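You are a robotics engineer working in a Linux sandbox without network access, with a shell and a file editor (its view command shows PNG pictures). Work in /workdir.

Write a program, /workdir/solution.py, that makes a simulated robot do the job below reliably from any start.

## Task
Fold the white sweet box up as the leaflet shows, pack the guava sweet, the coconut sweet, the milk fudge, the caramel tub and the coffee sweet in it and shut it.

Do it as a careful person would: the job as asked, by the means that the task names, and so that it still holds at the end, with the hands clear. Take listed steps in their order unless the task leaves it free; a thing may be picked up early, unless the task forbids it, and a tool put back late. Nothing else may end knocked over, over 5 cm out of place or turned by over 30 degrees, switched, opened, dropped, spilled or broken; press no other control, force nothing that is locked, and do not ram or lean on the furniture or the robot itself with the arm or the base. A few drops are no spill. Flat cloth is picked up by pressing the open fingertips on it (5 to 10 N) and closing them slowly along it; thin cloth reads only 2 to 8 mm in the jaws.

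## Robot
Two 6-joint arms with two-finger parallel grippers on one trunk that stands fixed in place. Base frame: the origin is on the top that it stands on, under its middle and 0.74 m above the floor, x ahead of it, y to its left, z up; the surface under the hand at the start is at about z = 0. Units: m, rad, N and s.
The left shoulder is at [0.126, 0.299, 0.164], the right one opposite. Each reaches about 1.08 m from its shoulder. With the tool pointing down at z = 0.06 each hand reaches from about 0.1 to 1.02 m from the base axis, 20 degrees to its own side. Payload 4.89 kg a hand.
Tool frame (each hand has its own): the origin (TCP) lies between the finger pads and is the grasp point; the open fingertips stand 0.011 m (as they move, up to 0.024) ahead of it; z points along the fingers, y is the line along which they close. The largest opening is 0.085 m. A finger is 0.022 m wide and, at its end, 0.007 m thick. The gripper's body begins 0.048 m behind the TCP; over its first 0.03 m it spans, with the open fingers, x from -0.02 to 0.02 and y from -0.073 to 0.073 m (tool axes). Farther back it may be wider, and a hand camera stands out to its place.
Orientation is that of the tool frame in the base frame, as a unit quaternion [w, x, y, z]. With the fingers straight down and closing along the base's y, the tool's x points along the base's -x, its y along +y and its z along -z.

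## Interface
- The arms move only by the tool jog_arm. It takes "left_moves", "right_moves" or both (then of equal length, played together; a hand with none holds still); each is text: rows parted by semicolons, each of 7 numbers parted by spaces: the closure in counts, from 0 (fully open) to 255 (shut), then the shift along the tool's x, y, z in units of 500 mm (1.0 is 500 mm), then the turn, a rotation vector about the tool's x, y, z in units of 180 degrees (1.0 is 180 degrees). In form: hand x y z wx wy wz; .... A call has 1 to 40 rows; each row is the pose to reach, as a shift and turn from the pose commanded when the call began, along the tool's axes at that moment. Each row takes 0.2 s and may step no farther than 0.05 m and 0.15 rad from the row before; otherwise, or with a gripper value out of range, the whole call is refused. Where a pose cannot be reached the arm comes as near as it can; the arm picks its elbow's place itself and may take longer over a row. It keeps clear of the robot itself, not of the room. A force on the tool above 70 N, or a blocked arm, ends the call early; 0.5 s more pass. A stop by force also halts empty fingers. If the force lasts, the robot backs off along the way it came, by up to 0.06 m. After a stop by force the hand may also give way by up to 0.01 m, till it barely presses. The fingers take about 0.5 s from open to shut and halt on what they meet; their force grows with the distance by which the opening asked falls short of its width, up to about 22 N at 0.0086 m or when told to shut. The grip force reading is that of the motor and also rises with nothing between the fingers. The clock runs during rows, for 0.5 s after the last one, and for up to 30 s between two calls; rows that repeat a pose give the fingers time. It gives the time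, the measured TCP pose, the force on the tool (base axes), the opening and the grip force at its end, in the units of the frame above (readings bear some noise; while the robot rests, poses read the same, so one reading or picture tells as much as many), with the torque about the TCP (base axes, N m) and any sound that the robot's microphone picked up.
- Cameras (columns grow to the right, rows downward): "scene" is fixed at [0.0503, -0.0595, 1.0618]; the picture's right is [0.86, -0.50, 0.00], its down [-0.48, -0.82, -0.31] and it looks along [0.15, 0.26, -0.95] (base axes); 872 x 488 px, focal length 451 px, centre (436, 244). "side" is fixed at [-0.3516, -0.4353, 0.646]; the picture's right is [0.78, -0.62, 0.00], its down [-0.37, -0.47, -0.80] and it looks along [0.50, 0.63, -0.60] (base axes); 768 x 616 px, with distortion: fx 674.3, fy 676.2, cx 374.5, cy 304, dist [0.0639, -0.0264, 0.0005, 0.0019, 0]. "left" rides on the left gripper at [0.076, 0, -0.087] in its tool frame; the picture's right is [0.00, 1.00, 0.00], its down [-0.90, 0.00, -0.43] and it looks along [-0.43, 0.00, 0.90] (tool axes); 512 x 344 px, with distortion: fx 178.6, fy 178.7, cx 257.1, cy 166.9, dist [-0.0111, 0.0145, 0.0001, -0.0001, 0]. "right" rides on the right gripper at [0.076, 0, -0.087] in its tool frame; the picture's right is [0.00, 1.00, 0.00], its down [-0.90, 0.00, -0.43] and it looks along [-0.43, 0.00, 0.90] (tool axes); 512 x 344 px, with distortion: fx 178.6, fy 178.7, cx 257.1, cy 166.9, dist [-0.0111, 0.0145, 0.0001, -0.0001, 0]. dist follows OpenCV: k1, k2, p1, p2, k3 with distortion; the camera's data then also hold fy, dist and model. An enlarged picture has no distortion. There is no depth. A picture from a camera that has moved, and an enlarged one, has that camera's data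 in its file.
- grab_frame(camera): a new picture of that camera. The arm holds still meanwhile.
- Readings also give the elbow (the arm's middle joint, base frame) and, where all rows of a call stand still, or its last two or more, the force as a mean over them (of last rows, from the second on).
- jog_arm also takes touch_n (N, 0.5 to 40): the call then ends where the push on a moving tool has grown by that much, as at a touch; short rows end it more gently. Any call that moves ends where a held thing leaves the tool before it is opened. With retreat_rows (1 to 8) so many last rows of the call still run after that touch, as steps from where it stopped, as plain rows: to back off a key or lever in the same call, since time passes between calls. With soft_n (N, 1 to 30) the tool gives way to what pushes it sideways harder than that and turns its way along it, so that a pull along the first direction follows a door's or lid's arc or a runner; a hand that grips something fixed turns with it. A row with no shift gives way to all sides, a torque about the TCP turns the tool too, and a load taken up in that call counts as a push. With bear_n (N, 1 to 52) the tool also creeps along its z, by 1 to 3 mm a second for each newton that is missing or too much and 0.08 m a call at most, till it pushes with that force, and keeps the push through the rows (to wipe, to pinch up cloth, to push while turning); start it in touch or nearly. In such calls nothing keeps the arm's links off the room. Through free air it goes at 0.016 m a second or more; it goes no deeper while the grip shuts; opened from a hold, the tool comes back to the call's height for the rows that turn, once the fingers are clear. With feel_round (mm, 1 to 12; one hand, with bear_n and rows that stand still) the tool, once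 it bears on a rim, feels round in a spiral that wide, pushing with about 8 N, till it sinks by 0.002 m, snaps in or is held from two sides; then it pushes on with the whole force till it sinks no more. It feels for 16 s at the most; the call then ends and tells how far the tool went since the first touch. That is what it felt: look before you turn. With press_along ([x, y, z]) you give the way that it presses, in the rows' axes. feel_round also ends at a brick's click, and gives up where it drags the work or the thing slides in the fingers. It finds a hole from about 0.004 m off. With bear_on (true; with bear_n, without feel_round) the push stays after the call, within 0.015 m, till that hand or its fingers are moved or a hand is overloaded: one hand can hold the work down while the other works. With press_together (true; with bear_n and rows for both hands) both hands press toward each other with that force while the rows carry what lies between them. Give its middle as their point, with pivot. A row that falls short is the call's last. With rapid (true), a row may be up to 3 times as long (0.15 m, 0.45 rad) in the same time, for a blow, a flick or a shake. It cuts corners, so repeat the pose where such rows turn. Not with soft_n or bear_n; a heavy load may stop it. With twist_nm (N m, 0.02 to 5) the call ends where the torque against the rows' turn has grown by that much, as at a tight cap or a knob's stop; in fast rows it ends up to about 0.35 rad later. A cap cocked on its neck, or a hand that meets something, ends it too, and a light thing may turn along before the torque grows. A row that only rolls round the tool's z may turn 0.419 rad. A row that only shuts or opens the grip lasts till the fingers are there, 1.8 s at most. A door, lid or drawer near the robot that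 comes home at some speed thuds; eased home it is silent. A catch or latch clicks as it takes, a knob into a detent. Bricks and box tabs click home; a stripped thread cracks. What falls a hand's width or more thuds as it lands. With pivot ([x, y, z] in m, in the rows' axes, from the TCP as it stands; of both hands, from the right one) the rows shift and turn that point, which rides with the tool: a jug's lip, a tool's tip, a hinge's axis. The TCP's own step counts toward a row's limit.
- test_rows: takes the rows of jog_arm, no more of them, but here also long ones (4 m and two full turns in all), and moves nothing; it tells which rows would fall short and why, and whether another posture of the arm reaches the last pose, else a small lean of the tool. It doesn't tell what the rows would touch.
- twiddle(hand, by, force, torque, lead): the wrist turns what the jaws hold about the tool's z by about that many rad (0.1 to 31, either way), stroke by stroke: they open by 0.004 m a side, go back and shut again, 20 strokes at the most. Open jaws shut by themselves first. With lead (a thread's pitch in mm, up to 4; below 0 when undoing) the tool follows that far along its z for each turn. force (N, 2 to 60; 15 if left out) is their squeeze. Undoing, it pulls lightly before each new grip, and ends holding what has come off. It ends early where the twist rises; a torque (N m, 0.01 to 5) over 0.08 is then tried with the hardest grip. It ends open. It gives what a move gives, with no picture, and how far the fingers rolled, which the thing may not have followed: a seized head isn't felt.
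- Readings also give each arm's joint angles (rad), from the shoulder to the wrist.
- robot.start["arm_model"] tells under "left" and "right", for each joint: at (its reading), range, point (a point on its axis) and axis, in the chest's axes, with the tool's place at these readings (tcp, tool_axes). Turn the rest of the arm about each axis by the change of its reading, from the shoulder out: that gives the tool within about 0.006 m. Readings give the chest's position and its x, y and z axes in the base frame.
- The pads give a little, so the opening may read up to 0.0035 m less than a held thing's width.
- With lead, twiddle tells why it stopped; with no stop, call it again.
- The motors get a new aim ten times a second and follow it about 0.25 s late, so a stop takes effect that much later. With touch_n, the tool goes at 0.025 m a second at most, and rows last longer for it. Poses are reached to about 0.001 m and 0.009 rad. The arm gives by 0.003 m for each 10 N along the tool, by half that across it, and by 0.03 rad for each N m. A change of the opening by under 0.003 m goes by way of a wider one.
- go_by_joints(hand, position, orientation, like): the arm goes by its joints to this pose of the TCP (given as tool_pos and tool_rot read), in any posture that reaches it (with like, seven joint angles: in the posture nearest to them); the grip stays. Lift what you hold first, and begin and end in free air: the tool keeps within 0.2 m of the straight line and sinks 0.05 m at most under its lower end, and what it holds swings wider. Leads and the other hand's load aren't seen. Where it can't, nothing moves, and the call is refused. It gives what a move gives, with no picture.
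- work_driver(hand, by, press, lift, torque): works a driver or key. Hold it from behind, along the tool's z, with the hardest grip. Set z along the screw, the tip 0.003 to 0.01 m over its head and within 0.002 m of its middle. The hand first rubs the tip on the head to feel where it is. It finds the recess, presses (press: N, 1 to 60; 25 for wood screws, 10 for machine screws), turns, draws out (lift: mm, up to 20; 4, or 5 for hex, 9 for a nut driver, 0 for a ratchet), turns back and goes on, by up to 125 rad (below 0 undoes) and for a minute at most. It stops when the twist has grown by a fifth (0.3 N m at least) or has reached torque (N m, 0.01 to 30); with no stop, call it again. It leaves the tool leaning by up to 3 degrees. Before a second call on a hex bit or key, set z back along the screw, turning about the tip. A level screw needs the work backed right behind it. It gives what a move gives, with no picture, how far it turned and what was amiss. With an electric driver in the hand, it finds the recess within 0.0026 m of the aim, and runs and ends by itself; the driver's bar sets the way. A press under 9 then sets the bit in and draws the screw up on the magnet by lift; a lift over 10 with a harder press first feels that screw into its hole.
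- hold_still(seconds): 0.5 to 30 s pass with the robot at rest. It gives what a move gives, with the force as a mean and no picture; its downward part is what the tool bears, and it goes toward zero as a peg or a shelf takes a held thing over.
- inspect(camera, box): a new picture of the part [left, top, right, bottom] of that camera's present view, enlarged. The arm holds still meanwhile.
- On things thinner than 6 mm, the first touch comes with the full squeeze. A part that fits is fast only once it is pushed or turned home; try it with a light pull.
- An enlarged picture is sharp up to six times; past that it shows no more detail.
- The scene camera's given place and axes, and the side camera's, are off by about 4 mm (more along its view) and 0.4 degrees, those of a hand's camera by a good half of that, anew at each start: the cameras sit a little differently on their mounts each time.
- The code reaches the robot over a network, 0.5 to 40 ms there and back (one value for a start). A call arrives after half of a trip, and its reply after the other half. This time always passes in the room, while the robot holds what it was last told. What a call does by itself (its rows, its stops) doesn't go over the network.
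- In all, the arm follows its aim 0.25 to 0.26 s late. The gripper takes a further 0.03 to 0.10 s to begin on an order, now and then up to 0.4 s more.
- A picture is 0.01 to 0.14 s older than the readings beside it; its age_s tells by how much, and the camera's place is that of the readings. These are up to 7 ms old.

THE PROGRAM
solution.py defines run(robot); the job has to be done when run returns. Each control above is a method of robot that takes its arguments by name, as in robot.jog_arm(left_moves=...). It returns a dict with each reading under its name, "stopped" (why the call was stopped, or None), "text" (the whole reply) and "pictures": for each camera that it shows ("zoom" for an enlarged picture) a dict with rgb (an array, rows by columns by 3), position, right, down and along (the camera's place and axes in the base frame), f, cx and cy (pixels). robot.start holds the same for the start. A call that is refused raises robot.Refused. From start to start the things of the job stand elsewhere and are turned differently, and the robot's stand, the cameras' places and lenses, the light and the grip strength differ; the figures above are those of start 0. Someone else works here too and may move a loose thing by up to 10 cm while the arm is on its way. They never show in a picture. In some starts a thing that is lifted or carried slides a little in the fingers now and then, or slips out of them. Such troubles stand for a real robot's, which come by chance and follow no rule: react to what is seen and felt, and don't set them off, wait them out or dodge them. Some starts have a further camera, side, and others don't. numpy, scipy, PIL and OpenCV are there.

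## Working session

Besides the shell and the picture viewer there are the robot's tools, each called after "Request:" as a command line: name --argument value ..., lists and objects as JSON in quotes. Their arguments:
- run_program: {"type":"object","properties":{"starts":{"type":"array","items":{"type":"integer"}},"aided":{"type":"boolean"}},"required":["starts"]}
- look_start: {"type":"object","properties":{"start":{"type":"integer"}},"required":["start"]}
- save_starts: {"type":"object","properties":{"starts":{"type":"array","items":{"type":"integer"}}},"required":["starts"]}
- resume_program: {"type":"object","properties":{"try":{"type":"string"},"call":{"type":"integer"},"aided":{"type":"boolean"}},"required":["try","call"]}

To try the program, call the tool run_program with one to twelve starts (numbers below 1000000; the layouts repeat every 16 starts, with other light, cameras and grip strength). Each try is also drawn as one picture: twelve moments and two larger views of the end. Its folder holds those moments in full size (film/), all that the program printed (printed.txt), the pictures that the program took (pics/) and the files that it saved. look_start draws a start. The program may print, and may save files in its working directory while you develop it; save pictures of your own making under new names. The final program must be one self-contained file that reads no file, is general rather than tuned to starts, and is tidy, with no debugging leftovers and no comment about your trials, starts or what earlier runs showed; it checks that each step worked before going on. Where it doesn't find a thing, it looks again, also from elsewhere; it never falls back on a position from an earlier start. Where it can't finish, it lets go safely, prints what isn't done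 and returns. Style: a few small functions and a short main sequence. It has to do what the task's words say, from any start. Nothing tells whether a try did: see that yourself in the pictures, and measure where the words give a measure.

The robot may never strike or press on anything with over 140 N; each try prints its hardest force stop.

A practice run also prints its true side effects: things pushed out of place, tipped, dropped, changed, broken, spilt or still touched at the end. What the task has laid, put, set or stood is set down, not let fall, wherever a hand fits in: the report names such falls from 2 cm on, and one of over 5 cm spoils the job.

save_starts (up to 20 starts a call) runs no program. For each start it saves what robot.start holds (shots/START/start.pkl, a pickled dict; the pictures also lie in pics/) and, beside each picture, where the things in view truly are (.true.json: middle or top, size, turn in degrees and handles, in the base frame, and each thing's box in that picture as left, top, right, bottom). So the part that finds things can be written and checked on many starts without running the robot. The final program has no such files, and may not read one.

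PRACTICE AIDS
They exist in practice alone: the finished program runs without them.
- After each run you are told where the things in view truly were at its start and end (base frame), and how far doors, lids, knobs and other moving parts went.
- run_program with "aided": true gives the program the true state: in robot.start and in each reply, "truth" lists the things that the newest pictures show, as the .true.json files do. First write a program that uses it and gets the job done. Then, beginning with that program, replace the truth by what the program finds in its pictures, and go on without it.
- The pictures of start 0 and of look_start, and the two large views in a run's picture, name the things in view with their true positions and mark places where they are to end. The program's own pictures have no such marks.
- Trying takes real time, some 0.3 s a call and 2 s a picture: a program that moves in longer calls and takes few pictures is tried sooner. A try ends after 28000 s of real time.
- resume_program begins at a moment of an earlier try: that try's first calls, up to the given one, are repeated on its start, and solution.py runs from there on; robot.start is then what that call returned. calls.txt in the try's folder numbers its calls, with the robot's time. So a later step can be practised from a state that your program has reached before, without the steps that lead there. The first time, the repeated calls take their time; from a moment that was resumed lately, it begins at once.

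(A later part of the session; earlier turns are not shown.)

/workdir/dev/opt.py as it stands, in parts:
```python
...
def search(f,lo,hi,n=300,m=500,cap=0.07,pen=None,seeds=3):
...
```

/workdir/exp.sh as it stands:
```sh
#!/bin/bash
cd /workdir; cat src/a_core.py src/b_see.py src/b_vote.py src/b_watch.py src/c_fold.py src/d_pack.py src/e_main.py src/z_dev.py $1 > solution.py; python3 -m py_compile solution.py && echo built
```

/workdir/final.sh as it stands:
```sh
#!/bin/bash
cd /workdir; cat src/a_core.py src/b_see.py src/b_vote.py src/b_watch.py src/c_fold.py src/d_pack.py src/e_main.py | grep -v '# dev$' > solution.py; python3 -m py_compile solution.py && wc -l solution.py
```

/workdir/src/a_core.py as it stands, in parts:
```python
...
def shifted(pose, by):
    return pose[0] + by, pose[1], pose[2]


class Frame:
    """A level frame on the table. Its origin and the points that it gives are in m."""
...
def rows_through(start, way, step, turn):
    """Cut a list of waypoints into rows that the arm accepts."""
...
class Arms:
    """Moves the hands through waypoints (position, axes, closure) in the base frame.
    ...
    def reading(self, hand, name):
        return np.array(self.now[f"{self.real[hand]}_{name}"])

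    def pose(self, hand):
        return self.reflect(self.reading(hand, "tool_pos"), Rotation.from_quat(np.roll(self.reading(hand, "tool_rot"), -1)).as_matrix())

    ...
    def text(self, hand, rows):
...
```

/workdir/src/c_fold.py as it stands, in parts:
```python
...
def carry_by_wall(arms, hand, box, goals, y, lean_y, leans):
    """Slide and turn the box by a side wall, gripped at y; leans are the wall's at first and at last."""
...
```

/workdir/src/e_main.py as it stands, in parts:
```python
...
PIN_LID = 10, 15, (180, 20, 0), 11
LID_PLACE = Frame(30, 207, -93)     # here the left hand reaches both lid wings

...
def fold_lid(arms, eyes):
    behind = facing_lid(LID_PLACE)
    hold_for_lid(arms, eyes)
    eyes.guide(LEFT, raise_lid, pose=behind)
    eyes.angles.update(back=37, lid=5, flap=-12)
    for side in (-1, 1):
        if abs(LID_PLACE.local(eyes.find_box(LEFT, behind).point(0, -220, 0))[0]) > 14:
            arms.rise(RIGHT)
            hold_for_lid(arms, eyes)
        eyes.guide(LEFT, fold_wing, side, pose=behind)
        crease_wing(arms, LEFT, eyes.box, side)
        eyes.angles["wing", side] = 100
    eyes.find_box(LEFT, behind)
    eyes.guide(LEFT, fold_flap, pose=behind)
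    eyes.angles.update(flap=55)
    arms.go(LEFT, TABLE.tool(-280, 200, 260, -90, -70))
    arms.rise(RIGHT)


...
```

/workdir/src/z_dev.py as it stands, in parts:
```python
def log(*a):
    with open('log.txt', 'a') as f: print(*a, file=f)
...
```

```bash
cd /workdir; for d in $(ls -d runs/* | tail -2); do echo $d; grep -E "see|beside|swept|pinched|creased|!|RETRY|FAIL|free" $d/log.txt | sed -E 's/ (fw|lbe|rbe|lfe|rfe|ls|rs|iw|wt|lf)=-?[0-9]+;?//g; s/^\[[0-9.]+\] //; s/\|\| BOX//; s/t0;//; s/ d0.*err/ err/; s/ l: / /' | tail -n +5| cut -c1-110; done
```

```text
runs/067_start29
see fold_lid [32,207,-93] err [2.8,-2.2,0.4]
free p=[-189,318,249] F=[0.2,0.0,0.7] w=30.0  [28,209,1] -93 
beside p=[-183,349,129] F=[0.4,-0.8,-0.8] w=33.0  [28,209,1] -93  rlw=68;
swept p=[-170,294,146] F=[-0.3,5.1,1.1] w=17.9  [28,208,1] -92  l=3; rlw=152;
pinched p=[-178,294,140] F=[0.0,2.7,0.6] w=6.6  [28,208,1] -92  l=3; rlw=172;
creased p=[-251,231,230] F=[0.6,-0.5,-0.1] w=60.1  [28,208,1] -92 
see fold_lid [30,207,-91] err [2.1,-1.2,0.5]
free p=[-197,112,250] F=[0.2,0.0,0.1] w=29.9  [27,208,1] -91  bw=39;
beside p=[-195,83,129] F=[-0.3,0.4,0.1] w=32.7  [27,208,1] -91  llw=67;
swept p=[-177,135,146] F=[-1.3,-5.4,0.3] w=18.8  [27,210,1] -92  l=3; llw=148;
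pinched p=[-185,136,139] F=[-1.9,1.0,2.2] w=6.4  [27,210,1] -92  l=3; llw=172;
creased p=[-253,225,230] F=[0.9,0.0,-0.5] w=60.1  [27,210,1] -92 
see fold_lid [29,208,-92] d1.1 q0.96 n185 err [1.6,-2.2,0.3]
free p=[-196,174,231] F=[0.1,0.3,0.1] w=40.1  [27,209,1] -92 
runs/068_start19
see fold_lid [28,211,-93] err [0.2,0.9,0.1]
free p=[-193,323,248] F=[-0.3,-1.0,0.2] w=29.9  [28,211,1] -93 
beside p=[-186,353,130] F=[0.3,-0.3,-0.6] w=32.8  [28,211,1] -93  rlw=68;
swept p=[-173,299,148] F=[-1.2,3.2,0.2] w=17.3  [27,210,1] -93  l=2; rlw=153;
pinched p=[-181,299,140] F=[-1.7,1.8,3.4] w=6.9  [27,210,1] -93  l=4; rlw=172;
creased p=[-254,234,231] F=[0.0,-0.1,-0.6] w=60.2  [28,211,1] -93 
see fold_lid [28,212,-92] err [-0.3,0.6,0.5]
free p=[-203,120,249] F=[1.0,0.2,-0.6] w=30.0  [27,211,1] -93 
beside p=[-200,91,130] F=[-0.7,0.4,0.5] w=32.7  [27,211,1] -93  llw=69;
   [390.7] ! stopped in row 17 (left hand): the held thing left the tool; the commanded pose is now the measur
swept p=[-181,143,146] F=[-1.7,-2.0,1.6] w=18.3  [27,212,1] -94  l=2; llw=149;
pinched p=[-188,144,140] F=[-1.3,-1.2,2.0] w=6.4  [27,212,1] -94  l=3; llw=172;
creased p=[-255,232,230] F=[-0.3,-0.3,0.7] w=60.9  [27,212,1] -94 
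see fold_lid [27,213,-94] err [-0.5,0.5,0.5]
free p=[-198,185,233] F=[-1.1,0.1,-0.8] w=39.9  [27,212,1] -93 
```

```bash
cd /workdir; cat > /tmp/x5.py <<'EOF'

_play = Arms.play
def play(self, hand, rows):
    import sys
    f = sys._getframe(2); names = []
    while f and f.f_code.co_name != 'run': names.append(f"{f.f_code.co_name}:{f.f_lineno}" if not names else f.f_code.co_name); f = f.f_back
    if 'pack' not in names or names[0].startswith(('pick_up', 'view')):
        for d in ((8, 8), (8, -8), (-8, 8), (-8, -8)):
            t = self.robot.test_rows(**{self.real[hand] + '_moves': self.text(hand, [shifted(r, np.array([*d, 0]) / 1000) for r in rows])})['text']
            if 'fall short' in t: log('MARGIN', hand, '/'.join(names[::-1]), d, re.sub(r'.*\(row \d+: ', '', t.split('\n')[0])[:75])
    return _play(self, hand, rows)
Arms.play = play
EOF
./exp.sh /tmp/x5.py
```

```text
built
```

Request:
run_program --starts '[24,32,45,41]' --aided true

```text
start 24: the program ran to its end; ended at 658 s after 1273 calls; force stops 0; side effects: none; picture: runs/069_start24/film.png
truly, at the start (base frame, m): white sweet box middle [0.059, 0.153, 0.002], turned 176.0 degrees; guava sweet middle [0.255, 0.353, 0.018], turned -86.0 degrees; white sweet box inside top [0.059, 0.151, 0.003], turned 176.0 degrees; coconut sweet middle [0.255, 0.263, 0.018], turned -90.0 degrees; milk fudge middle [0.254, 0.173, 0.018], turned -96.0 degrees; caramel tub middle [0.254, 0.083, 0.018], turned -90.0 degrees; coffee sweet middle [0.253, -0.007, 0.018], turned -87.0 degrees; sweet box leaflet middle [0.465, 0.215, 0.133], turned -82.0 degrees; yellow face cloth middle [0.306, 0.663, 0.02], its own corners [[0.208, 0.677, 0.003], [0.285, 0.605, 0.003], [0.479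, 0.682, 0.003], [0.275, 0.773, 0.005]], 34% lying open; sweets board middle [0.254, 0.173, 0.005], turned -90.0 degrees; white sweet box left front ear middle [0.183, 0.254, 0.002], turned to -0.0 degrees (shut 90.0, open 0.0); white sweet box left back ear middle [0.167, 0.036, 0.002], turned to 0.0 degrees (shut 90.0, open 0.0); white sweet box left side middle [0.175, 0.144, 0.002], turned to 0.0 degrees (shut 90.0, open 0.0)
truly, at the end (base frame, m): white sweet box middle [0.086, 0.195, 0.002], turned 90.0 degrees; guava sweet middle [0.116, 0.223, 0.012], turned -92.0 degrees; white sweet box inside top [0.084, 0.195, 0.003], turned 90.0 degrees; coconut sweet middle [0.053, 0.245, 0.012], turned -90.0 degrees; milk fudge middle [0.053, 0.193, 0.012], turned -90.0 degrees; caramel tub middle [0.051, 0.141, 0.012], turned -89.0 degrees; coffee sweet middle [0.112, 0.164, 0.012], turned -90.0 degrees; white sweet box wall top middle [0.167, 0.195, 0.051], turned to 88.8 degrees (shut 90.0, open 0.0); white sweet box lid flap middle [0.159, 0.195, 0.032], turned to 87.5 degrees (shut 90.0, open 0.0); white sweet box front wall middle [0.17, 0.195, 0.026], turned to 89.4 degrees (shut 90.0, open 0.0); white sweet box inner wall middle [0.163, 0.195, 0.027], turned to 90.4 degrees (shut 90.0, open 0.0); white sweet box back wall middle [0.001, 0.195, 0.026], turned to 87.4 degrees (shut 90.0, open 0.0); white sweet box right front ear middle [0.167, 0.257, 0.026], turned to 89.6 degrees (shut 90.0, open 0.0); white sweet box left front ear middle [0.167, 0.133, 0.026], turned to 89.6 degrees (shut 90.0, open 0.0); white sweet box lid middle [0.079, 0.195, 0.051], turned to 92.0 degrees (shut 90.0, open 0.0); white sweet box right back ear middle [0.005, 0.259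, 0.026], turned to 89.4 degrees (shut 90.0, open 0.0)
truly, parts that move: white sweet box left front ear turns from 90 (shut) to 0 (open) degrees: -0 at the start, -78.9 to 172 on the way, 89.6 at the end; white sweet box left back ear turns from 90 (shut) to 0 (open) degrees: 0 at the start, -78.9 to 172 on the way, 89.4 at the end; white sweet box left side turns from 90 (shut) to 0 (open) degrees: 0 at the start, 0 to 161.3 on the way, 90.2 at the end; white sweet box left lid wing turns from 90 (shut) to 0 (open) degrees: 0 at the start, 0 to 172 on the way, 101.6 at the end; white sweet box lid flap turns from 90 (shut) to 0 (open) degrees: 0 at the start, -38.4 to 102.9 on the way, 87.5 at the end; white sweet box lid turns from 90 (shut) to 0 (open) degrees: 0 at the start, -1.6 to 92 on the way, 92 at the end; white sweet box front wall turns from 90 (shut) to 0 (open) degrees: -0 at the start, -0.1 to 90.6 on the way, 89.4 at the end; white sweet box wall top turns from 90 (shut) to 0 (open) degrees: -0 at the start, -0 to 97.8 on the way, 88.8 at the end
The box is folded, packed and shut.

start 32: the program ran to its end; ended at 663 s after 1307 calls; force stops 0; side effects: none; picture: runs/069_start32/film.png
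truly, at the start (base frame, m): white sweet box middle [0.09, 0.171, 0.002], turned 170.0 degrees; guava sweet middle [0.292, -0.143, 0.018], turned 91.0 degrees; white sweet box inside top [0.09, 0.169, 0.003], turned 170.0 degrees; coconut sweet middle [0.297, -0.053, 0.018], turned 87.0 degrees; milk fudge middle [0.301, 0.037, 0.018], turned 81.0 degrees; caramel tub middle [0.306, 0.127, 0.018], turned 87.0 degrees; coffee sweet middle [0.311, 0.217, 0.018], turned 90.0 degrees; sweet box leaflet middle [0.523, 0.116, 0.133], turned -101.0 degrees; sweets board middle [0.301, 0.037, 0.005], turned 87.0 degrees; yellow face cloth middle [0.356, 0.613, 0.02], its own corners [[0.258, 0.627, 0.003], [0.335, 0.555, 0.003], [0.529, 0.632, 0.003], [0.325, 0.723, 0.005]], 34% lying open; white sweet box left back ear middle [0.186, 0.045, 0.002], turned to 0.0 degrees (shut 90.0, open 0.0); white sweet box left lid wing middle [0.158, -0.059, 0.002], turned to 0.0 degrees (shut 90.0, open 0.0); white sweet box left side middle [0.204, 0.152, 0.002], turned to 0.0 degrees (shut 90.0, open 0.0); white sweet box left front ear middle [0.223, 0.26, 0.002], turned to -0.0 degrees (shut 90.0, open 0.0)
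truly, at the end (base frame, m): white sweet box middle [0.085, 0.194, 0.002], turned 90.0 degrees; guava sweet middle [0.115, 0.222, 0.012], turned 88.0 degrees; white sweet box inside top [0.083, 0.194, 0.003], turned 90.0 degrees; coconut sweet middle [0.053, 0.245, 0.012], turned 85.0 degrees; milk fudge middle [0.054, 0.194, 0.012], turned 90.0 degrees; caramel tub middle [0.053, 0.141, 0.012], turned 87.0 degrees; coffee sweet middle [0.113, 0.164, 0.012], turned 90.0 degrees; white sweet box wall top middle [0.166, 0.194, 0.051], turned to 88.0 degrees (shut 90.0, open 0.0); white sweet box lid flap middle [0.157, 0.194, 0.03], turned to 87.1 degrees (shut 90.0, open 0.0); white sweet box front wall middle [0.169, 0.194, 0.026], turned to 89.4 degrees (shut 90.0, open 0.0); white sweet box inner wall middle [0.162, 0.194, 0.027], turned to 91.2 degrees (shut 90.0, open 0.0); white sweet box back wall middle [-0.001, 0.194, 0.026], turned to 87.5 degrees (shut 90.0, open 0.0); white sweet box right front ear middle [0.165, 0.257, 0.026], turned to 89.6 degrees (shut 90.0, open 0.0); white sweet box left front ear middle [0.166, 0.132, 0.026], turned to 89.6 degrees (shut 90.0, open 0.0); white sweet box lid middle [0.078, 0.194, 0.051], turned to 92.5 degrees (shut 90.0, open 0.0); white sweet box right back ear middle [0.003, 0.258, 0.026], turned to 89.4 degrees (shut 90.0, open 0.0)
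truly, parts that move: white sweet box left back ear turns from 90 (shut) to 0 (open) degrees: 0 at the start, -78.9 to 172 on the way, 89.4 at the end; white sweet box left lid wing turns from 90 (shut) to 0 (open) degrees: 0 at the start, 0 to 172 on the way, 101.5 at the end; white sweet box left side turns from 90 (shut) to 0 (open) degrees: 0 at the start, 0 to 161.3 on the way, 90.1 at the end; white sweet box left front ear turns from 90 (shut) to 0 (open) degrees: -0 at the start, -78.9 to 172 on the way, 89.6 at the end; white sweet box lid flap turns from 90 (shut) to 0 (open) degrees: 0 at the start, -37.2 to 102.6 on the way, 87.1 at the end; white sweet box lid turns from 90 (shut) to 0 (open) degrees: 0 at the start, -1.4 to 92.5 on the way, 92.5 at the end; white sweet box front wall turns from 90 (shut) to 0 (open) degrees: -0 at the start, -0 to 90.6 on the way, 89.4 at the end; white sweet box wall top turns from 90 (shut) to 0 (open) degrees: -0 at the start, -0 to 97.6 on the way, 88 at the end
The box is folded, packed and shut.

start 45: the program ran to its end; ended at 660 s after 1287 calls; force stops 0; side effects: none; picture: runs/069_start45/film.png
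truly, at the start (base frame, m): white sweet box middle [0.032, 0.201, 0.002], turned 156.0 degrees; guava sweet middle [0.243, 0.108, 0.018], turned 90.0 degrees; white sweet box inside top [0.031, 0.199, 0.003], turned 156.0 degrees; coconut sweet middle [0.249, 0.198, 0.018], turned 86.0 degrees; milk fudge middle [0.255, 0.288, 0.018], turned 80.0 degrees; caramel tub middle [0.261, 0.378, 0.018], turned 86.0 degrees; coffee sweet middle [0.267, 0.468, 0.018], turned 89.0 degrees; sweet box leaflet middle [0.444, 0.213, 0.133], turned -87.0 degrees; yellow face cloth middle [0.306, 0.663, 0.02], its own corners [[0.208, 0.677, 0.003], [0.285, 0.605, 0.003], [0.479, 0.682, 0.003], [0.275, 0.773, 0.005]], 34% lying open; sweets board middle [0.255, 0.288, 0.005], turned 86.0 degrees; white sweet box left side middle [0.138, 0.153, 0.002], turned to 0.0 degrees (shut 90.0, open 0.0); white sweet box left front ear middle [0.183, 0.253, 0.002], turned to -0.0 degrees (shut 90.0, open 0.0); white sweet box left back ear middle [0.093, 0.054, 0.002], turned to 0.0 degrees (shut 90.0, open 0.0)
truly, at the end (base frame, m): white sweet box middle [0.088, 0.194, 0.002], turned 91.0 degrees; guava sweet middle [0.117, 0.224, 0.012], turned 89.0 degrees; white sweet box inside top [0.086, 0.194, 0.003], turned 91.0 degrees; coconut sweet middle [0.055, 0.245, 0.012], turned 87.0 degrees; milk fudge middle [0.056, 0.193, 0.012], turned 90.0 degrees; caramel tub middle [0.054, 0.14, 0.012], turned 91.0 degrees; coffee sweet middle [0.115, 0.164, 0.012], turned 91.0 degrees; white sweet box wall top middle [0.169, 0.196, 0.051], turned to 87.1 degrees (shut 90.0, open 0.0); white sweet box lid flap middle [0.161, 0.196, 0.03], turned to 87.0 degrees (shut 90.0, open 0.0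); white sweet box front wall middle [0.172, 0.196, 0.026], turned to 89.4 degrees (shut 90.0, open 0.0); white sweet box inner wall middle [0.165, 0.196, 0.027], turned to 92.1 degrees (shut 90.0, open 0.0); white sweet box back wall middle [0.003, 0.193, 0.026], turned to 87.5 degrees (shut 90.0, open 0.0); white sweet box right front ear middle [0.168, 0.258, 0.026], turned to 89.6 degrees (shut 90.0, open 0.0); white sweet box left front ear middle [0.17, 0.134, 0.026], turned to 89.6 degrees (shut 90.0, open 0.0); white sweet box lid middle [0.081, 0.194, 0.05], turned to 92.6 degrees (shut 90.0, open 0.0); white sweet box left back ear middle [0.008, 0.129, 0.026], turned to 89.5 degrees (shut 90.0, open 0.0)
truly, parts that move: white sweet box left side turns from 90 (shut) to 0 (open) degrees: 0 at the start, 0 to 161.4 on the way, 90.4 at the end; white sweet box left front ear turns from 90 (shut) to 0 (open) degrees: -0 at the start, -78.9 to 172 on the way, 89.6 at the end; white sweet box left back ear turns from 90 (shut) to 0 (open) degrees: 0 at the start, -78.9 to 172 on the way, 89.5 at the end; white sweet box left lid wing turns from 90 (shut) to 0 (open) degrees: 0 at the start, 0 to 172 on the way, 101.4 at the end; white sweet box front wall turns from 90 (shut) to 0 (open) degrees: -0 at the start, -0.1 to 90.6 on the way, 89.4 at the end; white sweet box wall top turns from 90 (shut) to 0 (open) degrees: -0 at the start, -0 to 97.7 on the way, 87.1 at the end; white sweet box inner wall turns from 90 (shut) to 0 (open) degrees: -0 at the start, -0 to 109.5 on the way, 92.1 at the end; white sweet box back wall turns from 90 (shut) to 0 (open) degrees: -0 at the start, -0.4 to 90.5 on the way, 87.5 at the end
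The box is folded, packed and shut.

start 41: the program ran to its end; ended at 707 s after 1389 calls; force stops 0; side effects: none; picture: runs/069_start41/film.png
truly, at the start (base frame, m): white sweet box middle [0.047, -0.157, 0.002], turned 180.0 degrees; guava sweet middle [0.281, 0.044, 0.018], turned -88.0 degrees; white sweet box inside top [0.047, -0.158, 0.003], turned 180.0 degrees; coconut sweet middle [0.278, -0.046, 0.018], turned -92.0 degrees; milk fudge middle [0.275, -0.136, 0.018], turned -98.0 degrees; caramel tub middle [0.271, -0.226, 0.018], turned -92.0 degrees; coffee sweet middle [0.268, -0.316, 0.018], turned -89.0 degrees; sweet box leaflet middle [0.44, -0.147, 0.133], turned -89.0 degrees; sweets board middle [0.275, -0.136, 0.005], turned -92.0 degrees; red sock middle [0.295, -0.603, 0.008], its own corners (two of the hem, then the upper outer ends) [[0.153, -0.571, 0.012], [0.289, -0.669, 0.008], [0.446, -0.591, 0.011], [0.418, -0.542, 0.016]], the middle of its top edge [0.266, -0.599, 0.006], 100% lying open; white sweet box left front ear middle [0.164, -0.048, 0.002], turned to -0.0 degrees (shut 90.0, open 0.0); red sock middle [0.295, -0.599, 0.002], its own corners (two of the hem, then the upper outer ends) [[0.152, -0.567, 0.004], [0.289, -0.666, 0.002], [0.447, -0.588, 0.003], [0.417, -0.536, 0.006]], the middle of its top edge [0.266, -0.595, 0.001], 100% lying open; white sweet box left side middle [0.163, -0.158, 0.002], turned to 0.0 degrees (shut 90.0, open 0.0); white sweet box left back ear middle [0.162, -0.266, 0.002], turned to 0.0 degrees (shut 90.0, open 0.0); white sweet box wall top middle [0.048, -0.02, 0.002], turned to -0.0 degrees (shut 90.0, open 0.0); white sweet box inner wall middle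 [0.048, 0.007, 0.002], turned to 0.0 degrees (shut 90.0, open 0.0)
truly, at the end (base frame, m): white sweet box middle [0.08, -0.197, 0.002], turned 90.0 degrees; guava sweet middle [0.108, -0.227, 0.012], turned -87.0 degrees; coconut sweet middle [0.047, -0.25, 0.012], turned -91.0 degrees; milk fudge middle [0.046, -0.196, 0.012], turned -90.0 degrees; caramel tub middle [0.045, -0.145, 0.012], turned -91.0 degrees; coffee sweet middle [0.106, -0.167, 0.012], turned -89.0 degrees; white sweet box wall top middle [0.161, -0.196, 0.051], turned to 88.2 degrees (shut 90.0, open 0.0); white sweet box lid flap middle [0.153, -0.196, 0.031], turned to 87.3 degrees (shut 90.0, open 0.0); white sweet box front wall middle [0.164, -0.196, 0.026], turned to 89.4 degrees (shut 90.0, open 0.0); white sweet box inner wall middle [0.157, -0.196, 0.027], turned to 90.9 degrees (shut 90.0, open 0.0); white sweet box back wall middle [-0.005, -0.197, 0.026], turned to 87.4 degrees (shut 90.0, open 0.0); white sweet box left front ear middle [0.161, -0.258, 0.026], turned to 89.6 degrees (shut 90.0, open 0.0); white sweet box right front ear middle [0.16, -0.134, 0.026], turned to 89.6 degrees (shut 90.0, open 0.0); white sweet box left back ear middle [-0.001, -0.261, 0.026], turned to 89.4 degrees (shut 90.0, open 0.0); white sweet box lid middle [0.073, -0.197, 0.051], turned to 92.3 degrees (shut 90.0, open 0.0); white sweet box right back ear middle [-0.002, -0.133, 0.026], turned to 89.5 degrees (shut 90.0, open 0.0)
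truly, parts that move: white sweet box left front ear turns from 90 (shut) to 0 (open) degrees: -0 at the start, -78.9 to 172 on the way, 89.6 at the end; white sweet box left side turns from 90 (shut) to 0 (open) degrees: 0 at the start, 0 to 161.5 on the way, 90.2 at the end; white sweet box left back ear turns from 90 (shut) to 0 (open) degrees: 0 at the start, -78.9 to 172 on the way, 89.4 at the end; white sweet box wall top turns from 90 (shut) to 0 (open) degrees: -0 at the start, -0 to 97.7 on the way, 88.2 at the end; white sweet box inner wall turns from 90 (shut) to 0 (open) degrees: 0 at the start, 0 to 110 on the way, 90.9 at the end; white sweet box left lid wing turns from 90 (shut) to 0 (open) degrees: 0 at the start, 0 to 172 on the way, 101.5 at the end; white sweet box back wall turns from 90 (shut) to 0 (open) degrees: -0 at the start, -0.2 to 90.5 on the way, 87.4 at the end; white sweet box front wall turns from 90 (shut) to 0 (open) degrees: -0 at the start, -0.1 to 90.6 on the way, 89.4 at the end
The box is folded, packed and shut.
```

```bash
cd /workdir; for d in $(ls -d runs/* | tail -4); do echo $d; grep -E "MARGIN|RETRY|FAIL" $d/log.txt | cut -c1-170 | head -20; done
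```

```text
runs/069_start24
runs/069_start32
runs/069_start41
MARGIN left fold_side_walls/turn_blank/guide/<lambda>/carry_by_wall:549 (8, 8) the arm would meet the robot's body; short by 0.004 m and 3.648 rad; anothe
MARGIN left fold_side_walls/turn_blank/guide/<lambda>/carry_by_wall:549 (8, -8) the arm would meet the robot's body; short by 0.003 m and 2.618 rad; anothe
MARGIN left fold_side_walls/turn_blank/guide/<lambda>/carry_by_wall:549 (-8, 8) the arm would meet the robot's body; short by 0.004 m and 3.822 rad; anothe
MARGIN left fold_side_walls/turn_blank/guide/<lambda>/carry_by_wall:549 (-8, -8) the arm would meet the robot's body; short by 0.003 m and 2.932 rad; anothe
runs/069_start45
MARGIN left fold_lid/crease_wing:791 (8, -8) the arm would meet the robot's body; short by 0.004 m and 0.0 rad; another 
```

```bash
cd /workdir; grep -E "see fold_lid|MARGIN" runs/069_start45/log.txt | cut -c1-90; grep -B3 -A6 -m1 MARGIN runs/069_start41/log.txt | grep -v MARGIN | cut -c1-150; grep -E "pinch side wall|turn_blank" runs/064_start25/log.txt runs/064_start30/log.txt | cut -c1-140 | head -8; t=$(grep -m1 "pinch side wall" runs/064_start25/log.txt | tr -d '[]' | cut -d' ' -f1); grep " $t s" runs/064_start25/calls.txt
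```

```text
[282.9] see fold_lid/hold_for_lid [-6,202,-90] d0.2 q1.00 n278 err [0.2,-0.6,-0.1]
[291.2] see fold_lid/hold_for_lid/carry [31,208,-93] d0.2 q0.97 n291 err [0.0,-0.3,0.2]
[300.1] see fold_lid/hold_for_lid/hold [31,208,-93] d0.6 q0.99 n261 err [0.2,-0.0,0.4]
[320.9] see fold_lid [29,209,-93] d0.9 q0.99 n256 err [-0.4,-0.7,0.3]
[357.6] see fold_lid [26,209,-90] d0.9 q0.98 n206 err [-0.9,1.3,1.1]
MARGIN left fold_lid/crease_wing:791 (8, -8) the arm would meet the robot's body; short by
[394.4] see fold_lid [25,212,-92] d1.1 q0.94 n194 err [-1.8,0.0,0.9]
[76.3] set l: p=[-79,208,102] F=[-0.1,-0.5,-1.4] w=0.1 || BOX [34,188,2] 179 t0; rbe=-44; rfe=-44; rs=95
[83.2] see fold_side_walls/turn_blank [33,189,179] d0.3 q1.00 n255 err [-0.3,1.4,-0.3]
[86.7] pinch side wall l: p=[-61,192,48] F=[0.0,0.9,0.7] w=2.8 || BOX [33,188,2] 179 t0; rbe=-44; rfe=-44; rs=87
[93.9] carried l: p=[124,196,48] F=[0.1,0.1,0.6] w=2.8 || BOX [30,198,2] 0 t0; rbe=-44; rfe=-44; rs=87
[104.8] see fold_side_walls/turn_blank [29,197,0] d0.4 q0.94 n207 err [-0.7,-0.6,-0.2]
[109.5] pin r: p=[68,169,29] F=[3.9,-6.9,22.4] w=0.0 || BOX [29,198,2] 0 t0; rbe=-44; rfe=-44; rs=87
runs/064_start25/log.txt:[75.7] see fold_side_walls/turn_blank [32,188,179] d0.2 q0.99 n232 err [0.4,0.7,0.2]
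runs/064_start25/log.txt:[79.0] pinch side wall l: p=[-61,189,48] F=[-0.2,-0.6,-0.1] w=2.9 || BOX [33,188,2] 179 t0; rbe=-44; rfe=-44; rs=87
runs/064_start25/log.txt:[96.8] see fold_side_walls/turn_blank [30,195,0] d0.4 q0.96 n204 err [0.1,-0.6,0.0]
runs/064_start25/log.txt:[133.5] pinch side wall l: p=[-65,177,48] F=[1.1,-0.5,-1.2] w=2.5 || BOX [31,197,2] -1 t0; lbe=-44; lfe=-44; ls=84;
runs/064_start25/log.txt:[212.1] pinch side wall r: p=[124,212,49] F=[0.9,-0.1,0.1] w=2.7 || BOX [30,174,2] 1 t0; lfe=91; rbe=91; rfe=-43; r
runs/064_start30/log.txt:[76.1] see fold_side_walls/turn_blank [23,187,179] d0.3 q1.00 n239 err [-0.2,-0.2,-0.2]
runs/064_start30/log.txt:[79.2] pinch side wall l: p=[-71,189,47] F=[1.5,-0.5,0.1] w=2.5 || BOX [23,187,2] 178 t0; rbe=-44; rfe=-44; rs=87
runs/064_start30/log.txt:[96.9] see fold_side_walls/turn_blank [29,195,0] d0.4 q0.96 n209 err [-0.0,-0.4,-0.1]
43 79.0 s jog_arm
```

```bash
cd /workdir; cat > /tmp/x6.py <<'EOF'

def say(*a): pass
class Rec:
    def __init__(s): s.calls=[]
    def go(s, hand, *way, **k): s.calls.append([w for w in way if w is not None])
    def gap(s, h): return 3
def run(robot):
    arms = Arms(robot)
    log(arms.pose(LEFT)[0].round(3), arms.reading(LEFT, 'joint angles').round(2), arms.pose(RIGHT)[0].round(3))
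    for x, y, xe in ((0,235,30),(0,225,30),(0,245,30),(0,255,30),(-10,235,30),(10,235,30),(20,235,30),(20,250,30),(0,235,20)):
        r = Rec(); carry_by_wall(r, LEFT, Frame(32, 188, -1), [Frame(x, y, 30), Frame(x, y, 140), Frame(xe, 195, 180)], 0, 0, (3, 3))
        rows = rows_through(arms.aim[LEFT], r.calls[1], 0.015, 0.13)
        out = []
        for name, rr in (('first40', rows[:40]), ('way', r.calls[1])):
            t = robot.test_rows(**{arms.real[LEFT] + '_moves': arms.text(LEFT, rr)})['text']
            m = re.search(r'row (\d+)', t)
            out.append(name + ' ' + (re.sub(r'(, \d+){3,}', '..', t.split('\n')[0])[28:130] + str((rr[int(m[1]) - 1][0] * 1000).round()) if m else 'ok'))
        log(x, y, xe, len(rows), out)
EOF
./exp.sh /tmp/x6.py
```

```text
built
```

Request:
resume_program --try "064_start25" --call 43

```text
start 25: the program ran to its end; ended at 80 s after 18 calls; force stops 0; side effects: sweet box right side is still touched; picture: runs/070_start25/film.png
truly, at the start (base frame, m): white sweet box middle [0.047, -0.157, 0.002], turned 180.0 degrees; guava sweet middle [0.281, 0.044, 0.018], turned -88.0 degrees; white sweet box inside top [0.047, -0.158, 0.003], turned 180.0 degrees; coconut sweet middle [0.278, -0.046, 0.018], turned -92.0 degrees; milk fudge middle [0.275, -0.136, 0.018], turned -98.0 degrees; caramel tub middle [0.271, -0.226, 0.018], turned -92.0 degrees; coffee sweet middle [0.268, -0.316, 0.018], turned -89.0 degrees; sweet box leaflet middle [0.44, -0.147, 0.133], turned -89.0 degrees; sweets board middle [0.275, -0.136, 0.005], turned -92.0 degrees; red sock middle [0.295, -0.603, 0.008], its own corners (two of the hem, then the upper outer ends) [[0.153, -0.571, 0.012], [0.289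, -0.669, 0.008], [0.446, -0.591, 0.011], [0.418, -0.542, 0.016]], the middle of its top edge [0.266, -0.599, 0.006], 100% lying open; red sock middle [0.295, -0.599, 0.002], its own corners (two of the hem, then the upper outer ends) [[0.152, -0.567, 0.004], [0.289, -0.666, 0.002], [0.447, -0.588, 0.003], [0.417, -0.536, 0.006]], the middle of its top edge [0.266, -0.595, 0.001], 100% lying open; white sweet box left front ear middle [0.164, -0.048, 0.002], turned to -0.0 degrees (shut 90.0, open 0.0); white sweet box left side middle [0.163, -0.158, 0.002], turned to 0.0 degrees (shut 90.0, open 0.0); white sweet box left back ear middle [0.162, -0.266, 0.002], turned to 0.0 degrees (shut 90.0, open 0.0); white sweet box front wall middle [0.047, -0.048, 0.002], turned to -0.0 degrees (shut 90.0, open 0.0); white sweet box wall top middle [0.048, -0.02, 0.002], turned to -0.0 degrees (shut 90.0, open 0.0)
truly, at the end (base frame, m): white sweet box middle [0.033, -0.188, 0.002], turned -179.0 degrees; guava sweet middle [0.281, 0.044, 0.018], turned -88.0 degrees; white sweet box inside top [0.033, -0.189, 0.003], turned -179.0 degrees; coconut sweet middle [0.278, -0.046, 0.018], turned -92.0 degrees; milk fudge middle [0.275, -0.136, 0.018], turned -98.0 degrees; caramel tub middle [0.271, -0.226, 0.018], turned -92.0 degrees; coffee sweet middle [0.268, -0.316, 0.018], turned -89.0 degrees; white sweet box right side middle [-0.06, -0.189, 0.026], turned to 87.0 degrees (shut 90.0, open 0.0); white sweet box right back ear middle [-0.077, -0.29, 0.025], turned to -44.2 degrees (shut 90.0, open 0.0); white sweet box right front ear middle [-0.082, -0.088, 0.025], turned to -44.1 degrees (shut 90.0, open 0.0); white sweet box back wall middle [0.035, -0.296, 0.002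], turned to -0.1 degrees (shut 90.0, open 0.0); white sweet box front wall middle [0.031, -0.079, 0.002], turned to 0.1 degrees (shut 90.0, open 0.0); white sweet box wall top middle [0.031, -0.051, 0.002], turned to 0.0 degrees (shut 90.0, open 0.0); white sweet box inner wall middle [0.03, -0.024, 0.002], turned to -0.0 degrees (shut 90.0, open 0.0); white sweet box left side middle [0.149, -0.186, 0.002], turned to 0.1 degrees (shut 90.0, open 0.0); white sweet box right lid wing middle [-0.07, -0.405, 0.002], turned to 0.0 degrees (shut 90.0, open 0.0)
truly, parts that move: white sweet box left front ear turns from 90 (shut) to 0 (open) degrees: -0 at the start, -0 to -0 on the way, 0 at the end; white sweet box left side turns from 90 (shut) to 0 (open) degrees: 0 at the start, 0 to 0.1 on the way, 0.1 at the end; white sweet box left back ear turns from 90 (shut) to 0 (open) degrees: 0 at the start, 0 to 0.2 on the way, 0.2 at the end; white sweet box front wall turns from 90 (shut) to 0 (open) degrees: -0 at the start, -0 to 0.1 on the way, 0.1 at the end; white sweet box wall top turns from 90 (shut) to 0 (open) degrees: -0 at the start, -0 to -0 on the way, 0 at the end; white sweet box inner wall turns from 90 (shut) to 0 (open) degrees: 0 at the start, 0 to 0 on the way, -0 at the end; white sweet box left lid wing turns from 90 (shut) to 0 (open) degrees: 0 at the start, 0 to 0 on the way, 0 at the end; white sweet box back wall turns from 90 (shut) to 0 (open) degrees: -0 at the start, -0.1 to 0.2 on the way, -0.1 at the end
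```

```bash
cd /workdir; cat $(ls -d runs/* | tail -1)/log.txt | cut -c1-400
```

```text
restored /workdir/runs/064_start25/states.txt None
[-0.061  0.189  0.047] [ 1.57 -0.36  0.    2.7   2.33  1.62 -0.02] [ 0.299 -0.051  0.224]
0 235 30 32 ["first40  row 32 (row 32: the arm would meet the robot's body; short by 0.003 m and 3.368 rad; another posture [124. 195.  47.]", "way  row 32 (row 32: the arm would meet the robot's body; short by 0.003 m and 3.368 rad; another posture [124. 195.  47.]"]
0 225 30 32 ["first40  row 32 (row 32: the arm would meet the robot's body; short by 0.004 m and 3.316 rad; another posture [124. 195.  47.]", "way  row 32 (row 32: the arm would meet the robot's body; short by 0.004 m and 3.316 rad; another posture [124. 195.  47.]"]
0 245 30 32 ["first40  row 32 (row 32: the arm would meet the robot's body; short by 0.003 m and 3.403 rad; another posture [124. 195.  47.]", "way  row 32 (row 32: the arm would meet the robot's body; short by 0.003 m and 3.403 rad; another posture [124. 195.  47.]"]
0 255 30 32 ["first40  row 32 (row 32: the arm would meet the robot's body; short by 0.003 m and 3.456 rad; another posture [124. 195.  47.]", "way  row 32 (row 32: the arm would meet the robot's body; short by 0.003 m and 3.456 rad; another posture [124. 195.  47.]"]
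-10 235 30 32 ["first40  row 32 (row 32: the arm would meet the robot's body; short by 0.004 m and 3.368 rad; another posture [124. 195.  47.]", "way  row 32 (row 32: the arm would meet the robot's body; short by 0.004 m and 3.368 rad; another posture [124. 195.  47.]"]
10 235 30 32 ["first40  row 32 (row 32: the arm would meet the robot's body; short by 0.003 m and 3.351 rad; another posture [124. 195.  47.]", "way  row 32 (row 32: the arm would meet the robot's body; short by 0.003 m and 3.351 rad; another posture [124. 195.  47.]"]
20 235 30 32 ["first40  row 32 (row 32: the arm would meet the robot's body; short by 0.002 m and 3.351 rad; another posture [124. 195.  47.]", "way  row 32 (row 32: the arm would meet the robot's body; short by 0.002 m and 3.351 rad; another posture [124. 195.  47.]"]
20 250 30 32 ["first40  row 32 (row 32: the arm would meet the robot's body; short by 0.001 m and 3.403 rad; another posture [124. 195.  47.]", "way  row 32 (row 32: the arm would meet the robot's body; short by 0.001 m and 3.403 rad; another posture [124. 195.  47.]"]
0 235 20 32 ["first40  row 32 (row 32: the arm would meet the robot's body; short by 0.003 m and 3.456 rad; another posture [114. 195.  47.]", "way  row 32 (row 32: the arm would meet the robot's body; short by 0.003 m and 3.456 rad; another posture [114. 195.  47.]"]
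```

```bash
cd /workdir; sed -i 's/LID_PLACE = Frame(30, 207, -93) /LID_PLACE = Frame(30, 210, -93) /; s/point(0, -220, 0))\[0\]) > 14/point(0, -220, 0))[0]) > 12/' src/e_main.py; ./final.sh; grep -nE "\b(log|say|keep|spotted|dropped|snapped|fitted|restore|skipped|FIT|truth|open)\b[\(\[]" solution.py; python3 -m pyflakes solution.py 2>&1 | head; awk 'length>130' solution.py | wc -l; awk 'length>120' solution.py | wc -l; python3 - <<'EOF'
import ast,builtins,symtable
src=open('/workdir/solution.py').read()
t=symtable.symtable(src,'s','exec'); G={s.get_name() for s in t.get_symbols() if s.is_assigned() or s.is_imported() or s.is_namespace()}
used=set()
def walk(t):
    for s in t.get_symbols():
        if s.is_referenced() and (s.is_global() or t.get_type()=='module'):
            used.add(s.get_name())
            if s.get_name() not in G and not hasattr(builtins,s.get_name()): print('undefined',s.get_name(),t.get_name())
    for c in t.get_children(): walk(c)
walk(t); print('unused',G-used)
EOF
```

```text
1259 solution.py
274:    logs = np.log(picture["rgb"][::3, ::3].reshape(-1, 3) + 8.0)
294:        self.red, self.green, self.blue = cv2.split(np.float32(np.log(cv2.GaussianBlur(rgb, (0, 0), 0.6) + 8) - cast))
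python3.13: No module named pyflakes
8
33
unused {'_', 'run'}
```

```bash
cd /workdir; cp solution.py old/final_a.py
```

```text
(no output)
```

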